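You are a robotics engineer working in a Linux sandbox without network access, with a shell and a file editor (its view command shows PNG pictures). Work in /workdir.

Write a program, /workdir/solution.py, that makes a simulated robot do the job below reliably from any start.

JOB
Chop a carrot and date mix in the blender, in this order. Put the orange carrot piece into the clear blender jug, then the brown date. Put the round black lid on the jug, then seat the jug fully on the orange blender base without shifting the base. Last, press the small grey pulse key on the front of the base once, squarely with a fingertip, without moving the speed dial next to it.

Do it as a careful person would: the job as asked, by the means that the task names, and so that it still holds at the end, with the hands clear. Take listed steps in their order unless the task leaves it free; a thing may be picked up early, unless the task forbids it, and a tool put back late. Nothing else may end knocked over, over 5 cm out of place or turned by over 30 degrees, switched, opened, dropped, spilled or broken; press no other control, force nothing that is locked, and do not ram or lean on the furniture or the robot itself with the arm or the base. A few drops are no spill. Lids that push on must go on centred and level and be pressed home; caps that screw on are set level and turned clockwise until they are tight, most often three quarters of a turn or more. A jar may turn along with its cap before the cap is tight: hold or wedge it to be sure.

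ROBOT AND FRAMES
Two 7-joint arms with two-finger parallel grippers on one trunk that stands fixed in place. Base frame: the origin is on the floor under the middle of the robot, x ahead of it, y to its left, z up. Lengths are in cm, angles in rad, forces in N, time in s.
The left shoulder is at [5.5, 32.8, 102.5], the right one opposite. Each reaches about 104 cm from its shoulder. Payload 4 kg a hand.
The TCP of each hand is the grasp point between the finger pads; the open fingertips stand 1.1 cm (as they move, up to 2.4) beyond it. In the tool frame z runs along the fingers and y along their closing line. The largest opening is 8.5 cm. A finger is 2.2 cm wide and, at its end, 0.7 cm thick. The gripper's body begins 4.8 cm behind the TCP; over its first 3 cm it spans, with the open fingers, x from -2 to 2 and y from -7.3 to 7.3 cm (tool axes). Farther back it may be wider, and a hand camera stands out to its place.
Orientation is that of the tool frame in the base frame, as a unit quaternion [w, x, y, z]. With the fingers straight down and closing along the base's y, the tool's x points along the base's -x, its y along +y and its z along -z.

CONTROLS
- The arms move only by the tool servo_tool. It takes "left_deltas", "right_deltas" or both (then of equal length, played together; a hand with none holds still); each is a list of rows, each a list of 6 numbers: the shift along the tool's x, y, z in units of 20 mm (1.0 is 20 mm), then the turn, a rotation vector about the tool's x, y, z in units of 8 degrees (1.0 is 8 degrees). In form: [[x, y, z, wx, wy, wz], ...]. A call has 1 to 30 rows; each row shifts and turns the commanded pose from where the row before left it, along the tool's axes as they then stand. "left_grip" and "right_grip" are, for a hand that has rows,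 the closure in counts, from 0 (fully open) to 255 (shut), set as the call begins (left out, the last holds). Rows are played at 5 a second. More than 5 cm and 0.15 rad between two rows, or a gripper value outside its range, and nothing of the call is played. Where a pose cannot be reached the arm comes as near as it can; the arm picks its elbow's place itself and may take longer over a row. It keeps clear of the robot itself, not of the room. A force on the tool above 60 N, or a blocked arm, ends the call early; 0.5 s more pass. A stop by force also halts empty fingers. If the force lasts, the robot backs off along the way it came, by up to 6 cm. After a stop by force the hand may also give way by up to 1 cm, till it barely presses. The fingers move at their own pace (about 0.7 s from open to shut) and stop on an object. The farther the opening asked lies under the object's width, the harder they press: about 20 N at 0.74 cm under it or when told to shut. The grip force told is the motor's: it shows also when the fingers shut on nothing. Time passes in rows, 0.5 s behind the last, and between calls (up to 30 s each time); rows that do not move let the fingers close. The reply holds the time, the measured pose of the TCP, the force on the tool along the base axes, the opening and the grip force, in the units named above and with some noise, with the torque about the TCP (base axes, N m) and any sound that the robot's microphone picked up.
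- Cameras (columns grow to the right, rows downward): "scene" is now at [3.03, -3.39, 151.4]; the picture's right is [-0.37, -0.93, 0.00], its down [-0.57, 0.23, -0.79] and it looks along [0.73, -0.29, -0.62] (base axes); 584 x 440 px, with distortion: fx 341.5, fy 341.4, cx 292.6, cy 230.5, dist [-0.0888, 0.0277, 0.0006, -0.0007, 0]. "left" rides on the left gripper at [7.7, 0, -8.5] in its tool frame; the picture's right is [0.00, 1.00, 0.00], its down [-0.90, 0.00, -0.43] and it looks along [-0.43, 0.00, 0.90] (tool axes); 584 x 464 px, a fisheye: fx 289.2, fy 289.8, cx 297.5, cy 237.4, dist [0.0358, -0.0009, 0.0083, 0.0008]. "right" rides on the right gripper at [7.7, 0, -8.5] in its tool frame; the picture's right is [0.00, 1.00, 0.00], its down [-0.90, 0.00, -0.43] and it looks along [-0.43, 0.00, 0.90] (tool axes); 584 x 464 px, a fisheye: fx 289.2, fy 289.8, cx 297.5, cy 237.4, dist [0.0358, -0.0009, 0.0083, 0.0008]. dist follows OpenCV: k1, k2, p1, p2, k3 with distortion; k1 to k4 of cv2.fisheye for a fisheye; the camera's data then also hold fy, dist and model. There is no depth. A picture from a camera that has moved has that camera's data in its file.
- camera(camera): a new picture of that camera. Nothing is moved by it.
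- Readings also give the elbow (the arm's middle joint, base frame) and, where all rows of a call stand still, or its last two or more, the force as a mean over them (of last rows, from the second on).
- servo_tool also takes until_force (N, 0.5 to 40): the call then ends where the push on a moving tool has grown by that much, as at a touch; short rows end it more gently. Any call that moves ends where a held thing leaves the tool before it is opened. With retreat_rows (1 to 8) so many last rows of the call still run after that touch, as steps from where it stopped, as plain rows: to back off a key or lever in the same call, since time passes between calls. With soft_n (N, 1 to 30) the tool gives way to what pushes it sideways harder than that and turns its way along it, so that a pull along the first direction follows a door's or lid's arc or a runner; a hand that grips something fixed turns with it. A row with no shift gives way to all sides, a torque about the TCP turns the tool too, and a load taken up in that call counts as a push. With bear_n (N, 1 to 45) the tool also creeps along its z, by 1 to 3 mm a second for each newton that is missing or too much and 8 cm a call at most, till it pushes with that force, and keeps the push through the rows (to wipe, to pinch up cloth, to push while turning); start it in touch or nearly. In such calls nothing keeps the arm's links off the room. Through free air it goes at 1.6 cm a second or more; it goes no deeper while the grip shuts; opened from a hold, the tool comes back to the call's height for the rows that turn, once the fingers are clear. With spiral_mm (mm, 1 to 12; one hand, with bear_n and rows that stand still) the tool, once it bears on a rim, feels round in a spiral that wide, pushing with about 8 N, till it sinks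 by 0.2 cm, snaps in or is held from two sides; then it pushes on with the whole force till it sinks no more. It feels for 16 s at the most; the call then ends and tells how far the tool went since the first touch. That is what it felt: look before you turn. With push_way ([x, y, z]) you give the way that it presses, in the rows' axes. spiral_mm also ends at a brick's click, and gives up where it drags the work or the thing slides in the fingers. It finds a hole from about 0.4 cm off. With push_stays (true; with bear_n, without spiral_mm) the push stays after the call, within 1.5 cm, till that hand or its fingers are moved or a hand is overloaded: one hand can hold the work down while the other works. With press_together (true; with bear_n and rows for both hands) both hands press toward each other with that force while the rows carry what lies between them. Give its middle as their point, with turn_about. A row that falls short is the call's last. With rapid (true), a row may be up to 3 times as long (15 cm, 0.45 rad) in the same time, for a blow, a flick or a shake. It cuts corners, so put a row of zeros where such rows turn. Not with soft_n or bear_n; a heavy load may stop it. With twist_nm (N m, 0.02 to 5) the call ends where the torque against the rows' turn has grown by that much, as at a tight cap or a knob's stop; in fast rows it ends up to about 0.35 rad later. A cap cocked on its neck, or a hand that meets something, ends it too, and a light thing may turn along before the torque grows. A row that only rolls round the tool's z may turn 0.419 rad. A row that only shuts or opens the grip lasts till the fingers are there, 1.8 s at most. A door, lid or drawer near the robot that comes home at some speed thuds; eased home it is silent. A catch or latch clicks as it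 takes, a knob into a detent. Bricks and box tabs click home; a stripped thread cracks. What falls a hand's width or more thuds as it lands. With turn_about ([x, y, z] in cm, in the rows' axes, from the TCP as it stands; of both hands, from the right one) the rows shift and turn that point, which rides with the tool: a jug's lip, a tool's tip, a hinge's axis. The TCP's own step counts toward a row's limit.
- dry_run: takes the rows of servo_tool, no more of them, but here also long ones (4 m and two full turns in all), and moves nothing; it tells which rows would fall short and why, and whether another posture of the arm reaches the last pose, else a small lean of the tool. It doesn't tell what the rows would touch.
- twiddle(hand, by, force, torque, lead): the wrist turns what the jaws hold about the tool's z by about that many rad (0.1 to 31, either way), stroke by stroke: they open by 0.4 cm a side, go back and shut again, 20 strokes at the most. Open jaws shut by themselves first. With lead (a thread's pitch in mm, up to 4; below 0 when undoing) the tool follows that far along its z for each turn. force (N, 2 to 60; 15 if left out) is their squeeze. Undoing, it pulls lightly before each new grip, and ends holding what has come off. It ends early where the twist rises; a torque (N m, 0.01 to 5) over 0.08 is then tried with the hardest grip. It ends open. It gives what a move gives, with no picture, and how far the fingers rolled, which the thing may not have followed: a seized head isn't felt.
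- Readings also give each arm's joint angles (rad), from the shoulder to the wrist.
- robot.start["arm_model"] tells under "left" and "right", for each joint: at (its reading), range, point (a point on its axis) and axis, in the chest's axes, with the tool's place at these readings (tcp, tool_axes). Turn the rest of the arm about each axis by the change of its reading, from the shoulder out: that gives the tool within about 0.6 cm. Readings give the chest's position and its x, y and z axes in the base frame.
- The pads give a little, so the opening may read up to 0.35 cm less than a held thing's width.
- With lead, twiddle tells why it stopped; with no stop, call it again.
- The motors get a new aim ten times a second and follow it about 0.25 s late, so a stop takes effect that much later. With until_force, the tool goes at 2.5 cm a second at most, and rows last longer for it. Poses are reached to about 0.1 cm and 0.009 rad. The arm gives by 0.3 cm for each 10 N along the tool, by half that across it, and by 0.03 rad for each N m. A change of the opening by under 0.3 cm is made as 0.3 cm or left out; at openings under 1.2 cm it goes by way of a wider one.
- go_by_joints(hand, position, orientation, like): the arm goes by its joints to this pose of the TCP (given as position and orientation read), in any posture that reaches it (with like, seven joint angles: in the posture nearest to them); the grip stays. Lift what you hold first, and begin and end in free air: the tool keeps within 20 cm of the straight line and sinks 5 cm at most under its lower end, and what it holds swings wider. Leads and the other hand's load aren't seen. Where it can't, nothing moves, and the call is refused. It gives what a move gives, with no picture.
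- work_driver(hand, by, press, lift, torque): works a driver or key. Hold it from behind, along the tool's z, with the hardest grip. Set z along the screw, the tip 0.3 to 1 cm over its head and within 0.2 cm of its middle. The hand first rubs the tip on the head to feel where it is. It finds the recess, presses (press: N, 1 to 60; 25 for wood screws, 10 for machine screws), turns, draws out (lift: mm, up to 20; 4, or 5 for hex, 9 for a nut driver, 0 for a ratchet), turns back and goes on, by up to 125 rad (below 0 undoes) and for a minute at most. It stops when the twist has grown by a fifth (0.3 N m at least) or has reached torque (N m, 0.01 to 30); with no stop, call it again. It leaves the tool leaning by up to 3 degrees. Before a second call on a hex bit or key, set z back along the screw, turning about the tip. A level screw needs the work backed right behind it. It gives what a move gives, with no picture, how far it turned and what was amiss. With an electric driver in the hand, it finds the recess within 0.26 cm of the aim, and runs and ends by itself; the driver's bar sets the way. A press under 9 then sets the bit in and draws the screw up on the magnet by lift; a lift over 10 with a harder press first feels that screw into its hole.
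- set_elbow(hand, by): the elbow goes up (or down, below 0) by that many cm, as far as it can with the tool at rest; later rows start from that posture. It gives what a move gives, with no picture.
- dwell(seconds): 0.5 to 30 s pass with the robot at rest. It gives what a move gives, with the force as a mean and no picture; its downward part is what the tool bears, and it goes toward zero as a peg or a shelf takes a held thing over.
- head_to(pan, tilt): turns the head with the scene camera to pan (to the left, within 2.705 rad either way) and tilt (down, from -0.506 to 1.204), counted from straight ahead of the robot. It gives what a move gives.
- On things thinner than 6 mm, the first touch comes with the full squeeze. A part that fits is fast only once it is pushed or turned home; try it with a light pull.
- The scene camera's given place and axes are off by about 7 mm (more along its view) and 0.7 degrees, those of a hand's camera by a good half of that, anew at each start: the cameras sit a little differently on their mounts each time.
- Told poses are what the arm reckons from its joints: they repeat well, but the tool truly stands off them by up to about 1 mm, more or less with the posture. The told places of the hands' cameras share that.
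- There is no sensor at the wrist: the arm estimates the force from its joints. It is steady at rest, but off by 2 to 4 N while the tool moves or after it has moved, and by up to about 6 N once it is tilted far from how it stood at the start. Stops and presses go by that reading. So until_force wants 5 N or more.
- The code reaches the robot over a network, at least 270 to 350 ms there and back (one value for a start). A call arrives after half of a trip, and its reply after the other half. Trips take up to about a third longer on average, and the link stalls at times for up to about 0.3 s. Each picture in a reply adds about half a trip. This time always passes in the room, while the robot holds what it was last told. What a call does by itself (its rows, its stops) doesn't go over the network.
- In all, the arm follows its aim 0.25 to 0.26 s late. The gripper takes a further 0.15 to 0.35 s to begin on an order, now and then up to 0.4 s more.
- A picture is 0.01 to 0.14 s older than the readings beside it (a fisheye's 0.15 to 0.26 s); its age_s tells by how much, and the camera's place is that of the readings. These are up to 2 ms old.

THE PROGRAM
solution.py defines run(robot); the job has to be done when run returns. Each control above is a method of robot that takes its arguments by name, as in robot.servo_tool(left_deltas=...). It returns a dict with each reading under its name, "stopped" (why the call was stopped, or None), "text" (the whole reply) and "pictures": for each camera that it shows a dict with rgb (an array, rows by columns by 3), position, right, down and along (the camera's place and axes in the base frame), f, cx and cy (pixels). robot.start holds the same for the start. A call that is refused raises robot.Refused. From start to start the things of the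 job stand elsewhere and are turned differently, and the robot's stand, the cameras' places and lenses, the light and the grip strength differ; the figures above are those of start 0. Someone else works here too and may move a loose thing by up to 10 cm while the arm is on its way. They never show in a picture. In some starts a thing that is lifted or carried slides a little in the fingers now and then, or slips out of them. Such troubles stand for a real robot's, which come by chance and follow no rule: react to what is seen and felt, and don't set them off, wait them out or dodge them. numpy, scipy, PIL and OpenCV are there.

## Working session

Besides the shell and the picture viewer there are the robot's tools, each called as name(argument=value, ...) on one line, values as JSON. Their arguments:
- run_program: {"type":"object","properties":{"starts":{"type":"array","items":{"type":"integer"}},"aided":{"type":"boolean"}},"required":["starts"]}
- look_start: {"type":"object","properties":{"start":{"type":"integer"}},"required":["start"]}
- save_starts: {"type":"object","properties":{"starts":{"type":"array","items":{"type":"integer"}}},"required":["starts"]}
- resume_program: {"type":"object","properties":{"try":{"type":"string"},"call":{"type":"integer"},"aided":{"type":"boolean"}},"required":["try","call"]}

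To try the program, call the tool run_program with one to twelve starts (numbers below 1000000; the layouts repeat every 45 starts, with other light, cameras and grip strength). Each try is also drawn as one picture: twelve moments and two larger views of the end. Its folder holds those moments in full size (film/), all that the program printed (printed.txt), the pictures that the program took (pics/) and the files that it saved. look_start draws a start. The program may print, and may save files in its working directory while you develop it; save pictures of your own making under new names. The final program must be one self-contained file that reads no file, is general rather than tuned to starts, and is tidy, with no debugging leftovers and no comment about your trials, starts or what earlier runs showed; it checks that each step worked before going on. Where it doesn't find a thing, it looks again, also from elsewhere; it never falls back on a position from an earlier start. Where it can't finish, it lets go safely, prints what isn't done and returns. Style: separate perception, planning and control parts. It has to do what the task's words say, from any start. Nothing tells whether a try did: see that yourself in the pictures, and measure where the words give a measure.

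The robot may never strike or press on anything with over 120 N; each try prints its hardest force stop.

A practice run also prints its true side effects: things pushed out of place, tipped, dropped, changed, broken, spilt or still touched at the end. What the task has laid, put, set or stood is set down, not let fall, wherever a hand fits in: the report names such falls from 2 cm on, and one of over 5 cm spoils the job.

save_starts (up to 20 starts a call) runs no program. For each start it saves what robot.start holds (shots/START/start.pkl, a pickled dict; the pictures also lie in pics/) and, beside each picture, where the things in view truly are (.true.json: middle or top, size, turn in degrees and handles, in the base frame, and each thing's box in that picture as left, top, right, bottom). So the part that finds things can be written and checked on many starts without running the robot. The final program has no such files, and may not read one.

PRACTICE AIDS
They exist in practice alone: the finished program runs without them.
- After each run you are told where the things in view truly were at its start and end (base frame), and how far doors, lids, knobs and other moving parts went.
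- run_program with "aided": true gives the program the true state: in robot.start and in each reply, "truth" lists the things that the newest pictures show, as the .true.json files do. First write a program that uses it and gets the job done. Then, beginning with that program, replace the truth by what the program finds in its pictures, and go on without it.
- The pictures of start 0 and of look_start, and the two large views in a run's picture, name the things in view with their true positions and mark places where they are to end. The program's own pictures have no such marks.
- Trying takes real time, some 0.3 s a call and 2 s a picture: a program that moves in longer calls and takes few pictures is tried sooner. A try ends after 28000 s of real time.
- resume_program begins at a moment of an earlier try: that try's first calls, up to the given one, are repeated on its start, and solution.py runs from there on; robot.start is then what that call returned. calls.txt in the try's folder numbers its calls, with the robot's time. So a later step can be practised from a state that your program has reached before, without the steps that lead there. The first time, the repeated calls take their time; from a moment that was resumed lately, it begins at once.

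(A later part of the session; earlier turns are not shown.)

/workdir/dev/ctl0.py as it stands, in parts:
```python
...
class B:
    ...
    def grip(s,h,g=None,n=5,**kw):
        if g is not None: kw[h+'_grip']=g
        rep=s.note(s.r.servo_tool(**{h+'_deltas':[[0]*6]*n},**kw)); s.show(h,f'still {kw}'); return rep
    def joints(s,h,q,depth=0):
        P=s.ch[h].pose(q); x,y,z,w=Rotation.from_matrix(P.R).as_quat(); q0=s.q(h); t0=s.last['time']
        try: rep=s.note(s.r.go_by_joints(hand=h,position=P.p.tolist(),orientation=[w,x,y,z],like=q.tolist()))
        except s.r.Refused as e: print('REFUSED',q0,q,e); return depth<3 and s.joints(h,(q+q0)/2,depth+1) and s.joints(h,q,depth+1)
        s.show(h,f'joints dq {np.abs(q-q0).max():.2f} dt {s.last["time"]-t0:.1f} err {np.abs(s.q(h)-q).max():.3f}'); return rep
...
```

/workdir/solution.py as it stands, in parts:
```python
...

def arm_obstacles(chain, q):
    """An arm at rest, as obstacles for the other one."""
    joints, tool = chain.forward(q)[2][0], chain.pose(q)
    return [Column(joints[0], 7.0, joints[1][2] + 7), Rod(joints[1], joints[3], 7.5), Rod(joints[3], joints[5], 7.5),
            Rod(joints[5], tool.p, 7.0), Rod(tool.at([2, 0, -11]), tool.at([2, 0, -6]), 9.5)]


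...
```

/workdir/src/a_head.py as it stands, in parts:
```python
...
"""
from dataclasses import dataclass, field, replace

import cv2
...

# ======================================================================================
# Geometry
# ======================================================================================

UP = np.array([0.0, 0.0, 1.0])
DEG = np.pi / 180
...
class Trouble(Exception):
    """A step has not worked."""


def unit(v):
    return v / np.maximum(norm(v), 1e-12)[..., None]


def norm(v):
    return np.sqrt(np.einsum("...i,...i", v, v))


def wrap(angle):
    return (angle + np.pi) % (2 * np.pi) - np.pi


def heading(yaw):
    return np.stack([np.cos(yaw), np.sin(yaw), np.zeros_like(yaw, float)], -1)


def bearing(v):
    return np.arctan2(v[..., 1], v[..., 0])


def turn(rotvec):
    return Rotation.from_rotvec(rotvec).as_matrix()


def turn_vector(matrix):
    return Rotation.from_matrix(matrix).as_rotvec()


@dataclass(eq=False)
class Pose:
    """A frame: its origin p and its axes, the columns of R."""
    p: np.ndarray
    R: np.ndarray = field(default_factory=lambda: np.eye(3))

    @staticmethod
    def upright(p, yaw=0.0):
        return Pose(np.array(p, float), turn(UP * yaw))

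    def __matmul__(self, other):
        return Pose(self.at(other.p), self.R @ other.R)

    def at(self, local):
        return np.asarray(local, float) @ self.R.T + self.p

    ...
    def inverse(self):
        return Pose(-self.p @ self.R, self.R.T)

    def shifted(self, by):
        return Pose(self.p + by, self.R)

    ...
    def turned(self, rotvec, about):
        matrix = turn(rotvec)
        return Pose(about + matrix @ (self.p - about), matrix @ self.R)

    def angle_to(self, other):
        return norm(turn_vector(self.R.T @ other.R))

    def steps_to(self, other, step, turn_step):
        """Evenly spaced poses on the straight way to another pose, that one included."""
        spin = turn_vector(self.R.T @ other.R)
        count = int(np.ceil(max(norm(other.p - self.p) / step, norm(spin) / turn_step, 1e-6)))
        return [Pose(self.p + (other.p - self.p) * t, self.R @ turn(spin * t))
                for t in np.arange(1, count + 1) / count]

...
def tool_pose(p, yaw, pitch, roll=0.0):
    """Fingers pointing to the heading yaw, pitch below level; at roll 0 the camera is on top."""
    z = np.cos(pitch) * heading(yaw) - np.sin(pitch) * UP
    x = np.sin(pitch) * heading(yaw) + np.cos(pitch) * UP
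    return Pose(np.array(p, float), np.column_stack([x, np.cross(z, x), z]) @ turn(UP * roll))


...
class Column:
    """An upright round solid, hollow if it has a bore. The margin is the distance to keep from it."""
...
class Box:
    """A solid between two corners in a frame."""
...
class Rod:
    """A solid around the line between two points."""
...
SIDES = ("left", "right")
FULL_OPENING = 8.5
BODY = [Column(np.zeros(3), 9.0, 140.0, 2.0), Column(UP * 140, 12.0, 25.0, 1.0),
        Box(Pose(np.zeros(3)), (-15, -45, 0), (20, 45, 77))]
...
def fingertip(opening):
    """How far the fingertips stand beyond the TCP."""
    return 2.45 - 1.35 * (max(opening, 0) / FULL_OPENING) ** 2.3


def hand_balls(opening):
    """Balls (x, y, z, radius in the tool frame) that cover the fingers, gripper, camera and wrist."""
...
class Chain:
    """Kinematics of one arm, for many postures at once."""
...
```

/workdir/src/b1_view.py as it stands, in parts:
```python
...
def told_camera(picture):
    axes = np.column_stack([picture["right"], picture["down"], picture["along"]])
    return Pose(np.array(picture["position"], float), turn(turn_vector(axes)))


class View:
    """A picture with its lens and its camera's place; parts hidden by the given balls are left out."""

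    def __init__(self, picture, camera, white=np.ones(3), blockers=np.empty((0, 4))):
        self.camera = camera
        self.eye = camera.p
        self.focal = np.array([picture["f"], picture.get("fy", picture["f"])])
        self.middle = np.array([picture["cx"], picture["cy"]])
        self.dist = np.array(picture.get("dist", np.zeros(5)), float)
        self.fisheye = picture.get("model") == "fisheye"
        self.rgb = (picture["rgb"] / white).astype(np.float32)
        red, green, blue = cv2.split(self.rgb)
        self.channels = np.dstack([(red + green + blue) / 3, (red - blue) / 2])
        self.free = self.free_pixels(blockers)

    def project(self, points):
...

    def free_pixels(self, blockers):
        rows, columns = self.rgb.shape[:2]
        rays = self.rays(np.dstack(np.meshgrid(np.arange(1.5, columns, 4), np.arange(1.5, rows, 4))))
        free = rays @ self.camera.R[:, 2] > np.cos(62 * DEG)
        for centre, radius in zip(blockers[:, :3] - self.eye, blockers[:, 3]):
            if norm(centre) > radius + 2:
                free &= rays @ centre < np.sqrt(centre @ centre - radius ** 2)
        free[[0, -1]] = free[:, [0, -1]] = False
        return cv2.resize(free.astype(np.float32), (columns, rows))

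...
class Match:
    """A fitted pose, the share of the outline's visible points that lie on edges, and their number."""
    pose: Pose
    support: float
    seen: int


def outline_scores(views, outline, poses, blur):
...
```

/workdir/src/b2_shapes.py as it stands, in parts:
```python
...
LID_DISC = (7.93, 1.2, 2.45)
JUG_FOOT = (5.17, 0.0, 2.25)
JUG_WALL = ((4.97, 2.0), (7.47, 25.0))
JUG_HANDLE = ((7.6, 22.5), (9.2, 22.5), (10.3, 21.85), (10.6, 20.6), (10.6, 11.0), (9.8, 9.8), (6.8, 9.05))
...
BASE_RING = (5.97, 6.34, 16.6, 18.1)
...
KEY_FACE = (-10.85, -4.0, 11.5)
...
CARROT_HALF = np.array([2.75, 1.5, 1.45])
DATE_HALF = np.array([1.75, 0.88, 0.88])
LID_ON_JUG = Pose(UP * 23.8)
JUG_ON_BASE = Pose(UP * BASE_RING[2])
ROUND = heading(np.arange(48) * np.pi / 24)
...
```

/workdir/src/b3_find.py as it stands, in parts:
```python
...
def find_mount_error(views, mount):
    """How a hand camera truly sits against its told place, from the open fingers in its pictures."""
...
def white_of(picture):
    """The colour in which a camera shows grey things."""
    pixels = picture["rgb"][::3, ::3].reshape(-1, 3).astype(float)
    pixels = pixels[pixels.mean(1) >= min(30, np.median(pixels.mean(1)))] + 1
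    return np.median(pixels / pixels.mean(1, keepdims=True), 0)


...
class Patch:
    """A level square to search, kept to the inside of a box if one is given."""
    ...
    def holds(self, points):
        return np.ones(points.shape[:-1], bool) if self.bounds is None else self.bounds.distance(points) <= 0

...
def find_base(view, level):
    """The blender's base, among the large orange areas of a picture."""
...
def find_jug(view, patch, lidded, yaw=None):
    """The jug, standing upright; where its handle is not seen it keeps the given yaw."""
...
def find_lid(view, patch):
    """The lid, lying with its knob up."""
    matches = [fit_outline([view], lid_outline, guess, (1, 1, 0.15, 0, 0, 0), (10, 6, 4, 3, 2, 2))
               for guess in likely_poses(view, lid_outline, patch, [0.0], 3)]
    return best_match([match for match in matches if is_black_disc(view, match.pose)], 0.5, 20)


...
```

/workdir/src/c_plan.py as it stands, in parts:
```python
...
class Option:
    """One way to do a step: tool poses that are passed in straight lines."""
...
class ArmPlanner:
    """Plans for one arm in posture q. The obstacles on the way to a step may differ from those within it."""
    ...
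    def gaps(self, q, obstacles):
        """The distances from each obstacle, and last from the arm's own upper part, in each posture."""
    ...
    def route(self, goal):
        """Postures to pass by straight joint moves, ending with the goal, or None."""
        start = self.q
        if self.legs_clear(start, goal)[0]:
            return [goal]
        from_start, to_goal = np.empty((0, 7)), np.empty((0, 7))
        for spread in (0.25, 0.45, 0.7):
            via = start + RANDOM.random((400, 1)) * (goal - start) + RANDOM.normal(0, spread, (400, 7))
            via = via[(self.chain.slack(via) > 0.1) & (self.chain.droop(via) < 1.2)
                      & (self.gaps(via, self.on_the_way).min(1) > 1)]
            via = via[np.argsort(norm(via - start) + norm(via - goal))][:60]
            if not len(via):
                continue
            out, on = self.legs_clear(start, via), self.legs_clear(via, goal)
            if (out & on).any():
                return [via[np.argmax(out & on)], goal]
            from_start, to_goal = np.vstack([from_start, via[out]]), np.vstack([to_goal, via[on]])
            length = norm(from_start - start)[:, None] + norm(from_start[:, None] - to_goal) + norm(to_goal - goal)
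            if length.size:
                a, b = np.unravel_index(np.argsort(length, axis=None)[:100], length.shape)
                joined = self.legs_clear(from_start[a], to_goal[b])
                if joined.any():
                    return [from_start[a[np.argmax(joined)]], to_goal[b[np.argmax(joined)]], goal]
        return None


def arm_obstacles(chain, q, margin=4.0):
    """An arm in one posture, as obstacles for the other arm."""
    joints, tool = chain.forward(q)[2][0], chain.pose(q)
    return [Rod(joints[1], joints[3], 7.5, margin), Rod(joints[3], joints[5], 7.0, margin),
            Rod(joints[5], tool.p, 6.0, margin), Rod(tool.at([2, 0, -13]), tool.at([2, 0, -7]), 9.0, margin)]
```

```bash
cd /workdir && cat > src/b4_kitchen.py <<'E'
# ======================================================================================
# Perception: the cameras and what is known of the room
# ======================================================================================

COUNTER = 84.9


class Eyes:
    """Makes views of pictures. Pictures that show a hand's open fingers correct the place of its camera."""
    FINGER_VIEWS = 4

    def __init__(self, pictures):
        self.whites = {camera: [] for camera in pictures}
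        self.errors = {camera: Pose(np.zeros(3)) for camera in pictures}
        self.finger_views = {side: [] for side in SIDES}

    def view(self, camera, picture, arms):
        self.whites[camera].append(white_of(picture))
        for arm in arms:
            if arm.side == camera and arm.load is None and abs(arm.opening - FULL_OPENING) < 0.1:
                self.calibrate(camera, picture, arm.pose)
        balls = [arm.chain.balls(arm.q, arm.hand()) for arm in arms]
        blockers = np.vstack([np.column_stack([centres[0], radii]) for centres, radii in balls])
        return View(picture, told_camera(picture) @ self.errors[camera], np.median(self.whites[camera], 0), blockers)

    def calibrate(self, side, picture, tool):
        views = self.finger_views[side]
        if len(views) < self.FINGER_VIEWS:
            mount = views[0].camera if views else tool.inverse() @ told_camera(picture)
            views.append(View(picture, mount))
            match = find_mount_error(views, mount)
            if match.support > 0.4:
                self.errors[side] = match.pose


class Kitchen:
    """The things as last seen, and the zones to keep out of, laid out from where the blender's base is found."""

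    def __init__(self):
        self.things = {}
        self.lidded = False
        self.frame = self.worktop = None
        self.zones = [Box(Pose(np.zeros(3)), (-200, -200, 0), (200, 200, COUNTER + 23), 3.0)]

    def lay_out(self, base):
        self.things["base"] = base
        frame = self.frame = Pose.upright(np.r_[base.p[:2], COUNTER], base.yaw)
        self.worktop = Box(frame, (-30, -15, -5), (15, 105, 50))
        counter = [Box(frame, (-28, -60, -90), (30, 300, -0.5), 0.8), Box(frame, (-28, -60, -90), (30, 300, -4))]
        walls = [Box(frame, (20, -200, -90), (90, 300, 200)), Box(frame, (-300, -100, -90), (90, -47, 200))]
        cupboards = [Box(frame, (-15, 18, 68), (30, 300, 200)), Box(frame, (-300, -60, 68), (-55, -12, 200))]
        sink_and_juicer = [Box(frame, (-300, -60, -90), (-38, 13, 3), 2.5), Box(frame, (-9, 21, 0), (14, 47, 26), 3.0)]
        vessels = [Column(frame.at([x, y, 0]), radius, height) for x, y, radius, height in (
            (-50.5, -17, 9.2, 35), (-50.5, -17, 4, 43), (-71.5, -6, 12.8, 39), (-71.5, -6, 5, 49), (-88.5, -0.6, 3.6, 33),
            (-7, -21, 8, 25), (-22.5, -39, 13, 25), (1, 30, 5, 36), (0, 58, 8, 18), (-10, 114, 17, 17))]
        self.zones = counter + walls + cupboards + sink_and_juicer + vessels

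    def solids(self):
        """The things' names and shapes."""
        for name, pose in self.things.items():
            if name == "base":
                yield name, Box(pose, (-11, -9.8, 0), (9.8, 9.8, 15.5), 2.0)
                yield name, Column(pose.p, 6.5, BASE_RING[3], 2.0)
            elif name == "jug":
                yield name, Column(pose.p, 6.3, 14, 3.0)
                yield name, Column(pose.p + 14 * UP, 7.5, 11, 3.0, bore=6.9)
                yield "handle", Rod(pose.at([10, 0, 10]), pose.at([10, 0, 22]), 1.5, 3.0)
            elif name in PIECES:
                length, radius, _ = PIECES[name]
                yield name, Rod(pose.at([radius - length, 0, radius]), pose.at([length - radius, 0, radius]), radius, 1.5)
            if name == "lid" or (name == "jug" and self.lidded):
                underside = pose.p if name == "lid" else pose.at(LID_ON_JUG.p)
                yield name, Column(underside, 8.0, 3.0, 2.0)
                yield name, Column(underside, 3.0, 5.2, 2.0)

    def obstacles(self, margins):
        """All obstacles; some things may be given other margins, and with a margin of 0 they are left out."""
        solids = [replace(solid, margin=margins.get(name, solid.margin)) for name, solid in self.solids()]
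        return BODY + self.zones + [solid for solid in solids if solid.margin > 0]

    def patch(self, name, anywhere):
        if anywhere or name not in self.things:
            return Patch(self.frame.at([-8, 45, 0]), 62, self.worktop)
        x, y, z = self.things[name].p
        return Patch(np.array([x, y, z if z > COUNTER + 5 else COUNTER]), 14)

    def look_alikes(self, name):
        """Balls around the other orange and brown things, and around what is in the jug."""
        shapes = {"base": (10, 14), "jug": (6, 6.5), "carrot": (1.5, 3.4)}
        return [np.r_[self.things[other].p + height * UP, radius] for other, (height, radius) in shapes.items()
                if other != name and other in self.things]

    def spot(self, name, view, anywhere=False):
        """Look for a thing in a view, near its last place or anywhere on the counter, and note where it is."""
        patch = self.patch(name, anywhere)
        if name == "base":
            match = find_base(view, COUNTER, self.things[name])
        elif name == "jug":
            match = find_jug(view, patch, self.lidded, self.things.get(name, self.frame).yaw)
        elif name == "lid":
            match = find_lid(view, patch)
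        else:
            match = (find_carrot if name == "carrot" else find_date)(view.without(self.look_alikes(name)), patch)
        if match is not None:
            self.things[name] = match.pose
        return match


E
cat > src/c2_errands.py <<'E'
# ======================================================================================
# Planning: the ways in which each thing can be taken and put down
# ======================================================================================

HOOK_OPENING = 1.8


@dataclass(eq=False)
class Errand:
    """The options for a step, the fingers' opening in it, and the margins of the things that it comes close to."""
    options: list
    opening: float = None
    margins: dict = field(default_factory=dict)
    keep_clear: list = field(default_factory=list)


@dataclass(eq=False)
class Load:
    """A held thing: its pose in the tool frame, where it was taken from, and the opening that it keeps up."""
    name: str
    grip: Pose
    home: Pose
    width: float = 0.0

    def balls(self):
        if self.name in PIECES:
            length, radius, _ = PIECES[self.name]
            balls = [(side * (length - radius), 0, radius, radius) for side in (-1, 0, 1)]
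        else:
            balls = [(*place[:2], 2.2, 2.0) for place in np.vstack([6.4 * ROUND[::3], 3.4 * ROUND[::6], UP])]
        if self.name == "jug":
            balls = [(x, y, z + LID_ON_JUG.p[2], r) for x, y, z, r in balls[:16:2]] + [(0, 0, 6, 5.7), (0, 0, 15, 6.6)]
        balls = np.array(balls, float)
        return np.column_stack([self.grip.at(balls[:, :3]), balls[:, 3]])


def both_ways(*angles):
    """Angles given in degrees, each with both signs."""
    return np.unique(np.outer(angles, [1, -1])) * DEG


def all_round(step):
    return np.arange(0, 360, step) * DEG


def reach_down(axes, middle, floor, openings):
    """The tool pose with these axes that has a point between its pads and no finger corner below a floor."""
    corners = [(x, side * (opening / 2 + 0.7), fingertip(opening))
               for x in (-1.1, 1.1) for side in (-1, 1) for opening in openings]
    pose = Pose(middle + 0.9 * axes[2, 0] * axes[:, 0], axes)
    return pose.back((pose.at(corners)[:, 2].min() - floor) / axes[2, 2])


def first_lookout(chain, tool, gaze, swing):
    """Raise a hand from its start pose, so that its camera faces where the head looks."""
    wrist = tool.at(chain.wrist)
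    wrist = 41 * heading(bearing(wrist) + np.clip(wrap(gaze - bearing(wrist)) / 2, -0.2, 0.2)) + wrist[2] * UP
    poses = [tool_pose(wrist, gaze + swing, pitch * DEG, roll).back(chain.wrist[2])
             for pitch in (40, 50) for roll in (0, np.pi)]
    return Errand([Option([pose], 0.1 * tool.angle_to(pose) - 0.05 * (pose.p - tool.p)[2]) for pose in poses])


def lookouts(spot, distance=32):
    """Poses from which a hand's camera has a spot in free view."""
    sighted = np.array([7.7, 0, -8.5]) + distance * unit([-0.25, 0, 1])
    return Errand([Option([tool_pose(spot, yaw, pitch * DEG, roll) @ Pose(-sighted)], 0.005 * (70 - pitch))
                   for yaw in all_round(30) for pitch in (70, 50, 30) for roll in (0, np.pi)], FULL_OPENING)


def rests(chain, tool, keep_clear):
    """Poses in front of its own shoulder in which an arm can wait."""
    poses = [tool_pose(chain.shoulder + radius * heading(yaw) + rise * UP, yaw, pitch * DEG, roll).back(chain.wrist[2])
             for yaw in both_ways(0, 25, 50, 75, 100) for radius, rise in ((22, 48), (32, 42), (28, 56))
             for pitch in (90, 60) for roll in all_round(90)]
    return Errand([Option([pose], 0.005 * norm(pose.p - tool.p) + 0.1 * pose.angle_to(tool)) for pose in poses],
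                  keep_clear=keep_clear)


def piece_grasps(name, piece):
    """Hover, take and lift, best from straight above and across the piece's length."""
    _, radius, height = PIECES[name]
    opening, options = 2 * radius + 3.4, []
    for askew, flip, lean, sideways in product(both_ways(0, 20, 40, 65), (0, np.pi), both_ways(0, 12, 24, 36),
                                               both_ways(0, 10)):
        axes = tool_pose(piece.p, piece.yaw + askew + flip, np.pi / 2 - lean).R @ turn([sideways, 0, 0])
        grasp = reach_down(axes, piece.p + height * UP, COUNTER + 0.3, (opening, 2 * radius))
        cost = (askew / 0.7) ** 2 + ((lean / 0.55) ** 2 + (sideways / 0.3) ** 2) / radius
        options.append(Option([grasp.back(8), grasp, grasp.shifted(6 * UP)], cost))
    return Errand(options, opening, {name: 0})


def piece_releases(jug):
    """Hover over the jug, then reach into its mouth as deep as the hand fits."""
    options = []
    for yaw, lean, depth in product(all_round(30), both_ways(0, 15, 30, 45), (3.5, 2, 0)):
        low = tool_pose(jug.at(UP * (JUG_WALL[1][1] - depth)), yaw, np.pi / 2 - lean)
        options.append(Option([low.shifted(UP * (depth + 8)), low], 0.2 * (3.5 - depth) + lean ** 2))
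    return Errand(options, None, {"jug": 1.2, "handle": 1.2})


def lid_entry(seated):
    """The lid's way into the jug's mouth: its near edge first, which centres it, and then level."""
    ahead = seated.R[:, 0]
    tilted = seated.turned(-10 * DEG * seated.R[:, 1], seated.at([-6.9, 0, LID_DISC[1]]))
    return [tilted.shifted(0.9 * ahead + 2.5 * UP), tilted.shifted(0.9 * ahead + 0.6 * UP),
            tilted.shifted(-0.1 * ahead + 0.3 * UP), seated.shifted(0.3 * UP)]


def lid_way(jug, home, yaw):
    """The lid's poses from a halt beside the jug, where it does not hide the jug from the hand, to its seat."""
    seated = Pose.upright(jug.at(LID_ON_JUG.p), yaw)
    over = seated.shifted(6 * UP)
    return [over.shifted(30 * unit((home.p - jug.p) * [1, 1, 0])), over] + lid_entry(seated)


def lid_grasps(lid, jug, home):
    """Hover, take the knob and lift, in such a way that the lid can then be put on."""
    options = []
    for yaw, pitch, swing in product(all_round(20), (80, 70, 60, 50), both_ways(0, 30)):
        grasp = reach_down(lid.R @ tool_pose(lid.p, yaw - lid.yaw, pitch * DEG).R, lid.at(4.4 * UP), lid.p[2] + 3.55,
                           [2 * KNOB_RADIUS])
        in_lid = Pose.upright(lid.p, yaw).inverse() @ grasp
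        way = [pose @ in_lid for pose in lid_way(jug, home, yaw + swing)]
        options.append(Option([grasp.back(8), grasp, grasp.shifted(5 * UP)] + way, 0.01 * (80 - pitch) + 0.2 * abs(swing)))
    return Errand(options, FULL_OPENING, {"lid": 0, "jug": 1.0})


def lid_placings(jug, load, home):
    in_lid = load.grip.inverse()
    return Errand([Option([pose @ in_lid for pose in lid_way(jug, home, yaw)]) for yaw in all_round(15)],
                  None, {"jug": 0, "handle": 0})


def jug_ways(jug, base):
    """The jug's poses up, across in front of the base and down onto it, and the cost of each such way."""
    seat = base.at(JUG_ON_BASE.p)
    over = seat + 4.5 * UP
    raised = np.r_[jug.p[:2], over[2]]
    for swing, bulge in product(both_ways(0, 15, 30, 50, 75), (0.2, 0.05)):
        middle = (raised + over) / 2 - bulge * norm(over - raised) * base.R[:, 0]
        yield ([Pose.upright(place, jug.yaw + share * swing)
                for place, share in ((raised, 0), (middle, 0.5), (over, 1), (seat, 1))], 0.3 * abs(swing) + 0.2 - bulge)


def hooks(jug, base, halts):
    """Pass both fingers through the handle, one over the other, such that the jug can then be seated.

    The hand first halts at one of the given distances back and up."""
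    options = []
    for side, angle, (back, up), (way, cost) in product((1, -1), (90, 82, 98, 74), halts, jug_ways(jug, base)):
        hook = tool_pose((8.1, side * 0.8, 16.1), side * angle * DEG, -4 * DEG, side * 95 * DEG)
        inside, *carried = (pose @ hook for pose in [jug] + way)
        options.append(Option([inside.back(back).shifted(up * UP), inside.back(6), inside, *carried, carried[-1].back(10)],
                              cost + ((angle - 90) / 20) ** 2 + 0.02 * up))
    return Errand(options, HOOK_OPENING, {"jug": 0, "handle": 0})


def jug_carries(tool, load, base):
    in_jug = load.grip.inverse()
    options = []
    for way, cost in jug_ways(tool @ load.grip, base):
        carried = [pose @ in_jug for pose in way]
        options.append(Option([tool] + carried, cost))
    return Errand(options, None, {"base": 0})


def jug_turnings(jug, by):
    """Pinch the handle and lead it round the standing jug."""
    options = []
    for angle, pitch in product(both_ways(0, 20, 40), (10, 25, 40, 55)):
        pinch = jug @ tool_pose((JUG_HANDLE[3][0], 0, 17), np.pi + angle, pitch * DEG).back(1.0)
        arc = [pinch.turned(UP * by * share, jug.p) for share in (0, 0.25, 0.5, 0.75, 1)]
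        if abs(angle) + pitch * DEG < 70 * DEG:
            options.append(Option([pinch.back(8)] + arc + [arc[-1].back(8)], angle ** 2 + 0.004 * pitch))
    return Errand(options, 4.0, {"jug": 0.5, "handle": 0})


def key_presses(base, distance):
    """Halt at a distance before the key, then touch it with the shut fingers, as squarely as there is room for."""
    options = []
    for yaw, pitch, roll in product(both_ways(0, 4, 8, 13, 20), np.array([0, 5, 10, 16]) * DEG, both_ways(0, 90)):
        touch = base @ tool_pose(KEY_FACE, yaw, pitch, roll).back(fingertip(0))
        options.append(Option([touch.shifted(-distance * base.R[:, 0]), touch], (np.hypot(yaw, pitch) / 0.22) ** 2))
    return Errand(options, 0.0, {"base": 0})


E
mv src/c_plan.py src/c1_plan.py
cat > src/d_control.py <<'E'
# ======================================================================================
# Control
# ======================================================================================

FAST, CAREFUL, SLOW = 3.0, 1.5, 0.5
TOUCH = 8.0


class Arm:
    """One arm with its gripper, and what it holds."""

    def __init__(self, machine, side):
        self.machine, self.side = machine, side
        self.chain = Chain(machine.readings, side)
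        self.load = None

    def reading(self, name):
        return np.array(self.machine.readings[f"{self.side}_{name}"], float)

    @property
    def pose(self):
        return Pose(self.reading("position"), Rotation.from_quat(np.roll(self.reading("orientation"), -1)).as_matrix())

    @property
    def q(self):
        return self.reading("joint angles")

    @property
    def opening(self):
        return float(self.reading("gripper_width"))

    @property
    def force(self):
        return self.reading("ft_force")

    def hand(self, opening=None):
        """Balls that cover the hand and its load."""
        balls = hand_balls(self.opening if opening is None else opening)
        return balls if self.load is None else np.vstack([balls, self.load.balls()])

    def servo(self, poses, still=1, **more):
        """Play one row for each pose, and then some rows at rest."""
        steps = [start.inverse() @ end for start, end in zip([self.pose] + poses, poses)]
        rows = [np.r_[step.p / 2, turn_vector(step.R) / (8 * DEG)].tolist() for step in steps] + [[0.0] * 6] * still
        reply = self.machine.call("servo_tool", **{f"{self.side}_deltas": rows}, **more)
        self.check_hold()
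        return reply

    def check_hold(self):
        if self.load is not None and self.opening < 0.4 * self.load.width:
            name, self.load = self.load.name, None
            raise Trouble(f"the {name} slipped out of the fingers")

    def set_opening(self, opening):
        counts = int(round(255 * (1 - np.clip(opening / FULL_OPENING, 0, 1))))
        self.servo([], still=7, **{f"{self.side}_grip": counts})

    def move(self, poses, step=FAST, until_force=None):
        """Pass poses in straight lines, by rows of that length. Tells whether a touch ended the move."""
        def distance(pose):
            return norm(pose.p - self.pose.p) + 10 * pose.angle_to(self.pose)

        guard = {} if until_force is None else {"until_force": until_force}
        stalls = 0
        while stalls < 3:
            way = [pose for start, end in zip([self.pose] + poses, poses) for pose in start.steps_to(end, step, step / 25)]
            stopped = self.servo(way[:29], **guard)["stopped"] or ""
            if "as much as was asked" in stopped:
                return True
            if "blocked" in stopped or "force" in stopped:
                raise Trouble(f"the {self.side} arm met something")
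            reached = int(np.argmin([distance(pose) - 0.02 * i for i, pose in enumerate(way[:29])]))
            if len(way) <= 29 and distance(way[-1]) < 0.3 + 0.2 * stalls:
                return False
            stalls += reached < 10
            poses = way[min(reached + 1, len(way) - 1):]
        raise Trouble(f"the {self.side} arm does not get to its aim")

    def swing(self, q, splits=2):
        """Go by the joints to a posture. Tells whether the arm is then in it."""
        goal = self.chain.pose(q)
        try:
            reply = self.machine.call("go_by_joints", hand=self.side, position=goal.p.tolist(), like=q.tolist(),
                                      orientation=np.roll(Rotation.from_matrix(goal.R).as_quat(), 1).tolist())
        except self.machine.robot.Refused:
            return splits > 0 and self.swing((self.q + q) / 2, splits - 1) and self.swing(q, splits - 1)
        self.check_hold()
        if reply["stopped"]:
            raise Trouble(f"the {self.side} arm was stopped on its way")
        return np.abs(self.q - q).max() < 0.3


class Machine:
    """The robot with its newest readings, and its moves through the free room."""

    def __init__(self, robot, kitchen):
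        self.robot, self.kitchen = robot, kitchen
        self.readings = dict(robot.start)
        self.arms = [Arm(self, side) for side in SIDES]

    def call(self, control, **arguments):
        reply = getattr(self.robot, control)(**arguments)
        self.readings.update(reply)
        return reply

    def picture(self, camera):
        return self.call("camera", camera=camera)["pictures"][camera]

    def face(self, spot):
        sight = spot - self.robot.start["pictures"]["scene"]["position"][2] * UP
        self.call("head_to", pan=float(bearing(sight)), tilt=float(np.arctan2(-sight[2], norm(sight[:2]))))

    def other(self, arm):
        return self.arms[arm is self.arms[0]]

    def planner(self, arm, errand, alone=False):
        other = self.other(arm)
        fixed = [Rod(other.chain.shoulder, other.chain.shoulder - 30 * UP, 7.0)]
        fixed += [] if alone else arm_obstacles(other.chain, other.q)
        return ArmPlanner(arm.chain, arm.q, arm.hand(errand.opening), fixed + self.kitchen.obstacles({}),
                          fixed + self.kitchen.obstacles(errand.margins) + errand.keep_clear)

    def best_arm(self, errands):
        """The cost of the errands for the arm that suits them best, that arm and its plans."""
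        best = np.inf, None, []
        for arm, extra in zip(self.arms, (0, 0.3)):
            plans = []
            for errand in errands:
                if extra + sum(plan.cost for plan in plans) + 0.4 < best[0]:
                    plans += self.planner(arm, errand, alone=True).plans(errand.options)[:1]
            cost = extra + sum(plan.cost for plan in plans)
            if len(plans) == len(errands) and cost < best[0]:
                best = cost, arm, plans
        return best

    def assign(self, errands):
        """Choose the arm for the errands, and take the other one out of its way."""
        _, arm, plans = self.best_arm(errands)
        if arm is None:
            raise OutOfReach("neither arm finds room for it")
        other = self.other(arm)
        self.arms = [arm, other]
        postures = np.vstack([plan.postures[::-4] for plan in plans] + [plan.postures[0] for plan in plans])
        swept = [solid for q in postures for solid in arm_obstacles(arm.chain, q, 8.0)]
        rest = rests(other.chain, other.pose, [Group(swept, 8.0)])
        if self.planner(other, rest).gaps(other.q, rest.keep_clear)[0, 0] < 0.6:
            self.travel(other, rest)
        return arm

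    def travel(self, arm, errand):
        """Take an arm to the beginning of the best option, and give that option's poses."""
        if errand.opening is not None and errand.opening < arm.opening - 0.3:
            arm.set_opening(errand.opening)
        for joint_moves in range(5):
            planner = self.planner(arm, errand)
            plans = planner.plans(errand.options, by_joints=False) if joint_moves or arm.load else []
            if not plans or (plans[0].cost > 2 and joint_moves < 2):
                plans = planner.plans(errand.options)
            plan, route = planner.first_passable(plans)
            if plan is None:
                break
            if route is None:
                arm.move(plan.lead, FAST if arm.load is None else CAREFUL)
                if errand.opening is not None and errand.opening > arm.opening + 0.3:
                    arm.set_opening(errand.opening)
                return plan.option.poses
            all(arm.swing(q) for q in route)
        raise OutOfReach(f"the {arm.side} arm finds no free way")


E
python - <<'E'
p='/workdir/src/c1_plan.py'; s=open(p).read()
s=s.replace('''        return None


def arm_obstacles''','''        return None

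    def first_passable(self, plans):
        """The first plan that the arm can get to, and its route if that is by the joints."""
        tried = []
        for plan in plans:
            if plan.lead is not None:
                return plan, None
            if len(tried) < 4 and all(np.abs(plan.postures[0] - q).max() > 0.6 for q in tried):
                tried.append(plan.postures[0])
                route = self.route(plan.postures[0])
                if route is not None:
                    return plan, route
        return None, None


def arm_obstacles''')
s=s.replace('def arm_obstacles(chain, q, margin=4.0)','def arm_obstacles(chain, q)').replace(', margin), Rod','), Rod').replace('7.0, margin),','7.0),').replace('9.0, margin)]','9.0)]')
open(p,'w').write(s)
p='/workdir/src/d_control.py'; s=open(p).read()
s=s.replace('arm_obstacles(arm.chain, q, 8.0)','arm_obstacles(arm.chain, q)')
open(p,'w').write(s)
p='/workdir/src/a_head.py'; s=open(p).read()
s=s.replace('''    """A step has not worked."""
''','''    """A step has not worked."""


class OutOfReach(Trouble):
    """No free way was found."""
''')
s=s.replace('from dataclasses import dataclass, field, replace\n','from copy import copy\nfrom dataclasses import dataclass, field, replace\nfrom itertools import product\n')
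s=s.replace('''

# ======================================================================================
# The robot's build''','''

@dataclass(eq=False)
class Group:
    """Several solids taken as one."""
    solids: list
    margin: float = 4.0

    def distance(self, points):
        return np.min([solid.distance(points) for solid in self.solids], 0)


# ======================================================================================
# The robot's build''')
open(p,'w').write(s)
p='/workdir/src/b2_shapes.py'; s=open(p).read()
s=s.replace('LID_ON_JUG = ','PIECES = {"carrot": CARROT_HALF, "date": DATE_HALF}\nLID_ON_JUG = ').replace('JUG_FOOT = (5.17','KNOB_RADIUS = 2.85\nJUG_FOOT = (5.17')
open(p,'w').write(s)
p='/workdir/src/b1_view.py'; s=open(p).read()
s=s.replace('''        self.free = self.free_pixels(blockers)
''','''        self.blockers = list(blockers)
        self.free = self.free_pixels()

    def without(self, blockers):
        view = copy(self)
        view.blockers = self.blockers + list(blockers)
        view.free = view.free_pixels()
        return view
''').replace('def free_pixels(self, blockers)','def free_pixels(self)').replace('blockers=np.empty((0, 4))','blockers=()').replace('''        for centre, radius in zip(blockers[:, :3] - self.eye, blockers[:, 3]):
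''','''        for *place, radius in self.blockers:
            centre = place - self.eye
''')
s=s.replace('''    seen: int
''','''    seen: int
    whole: bool = True
''').replace('''the share of the outline's visible points that lie on edges, and their number."""''','''the share of the outline's visible points that lie on edges, and their number.

    It is not whole if the thing's turn was not seen."""''')
open(p,'w').write(s)
E
```

```text
(no output)
```

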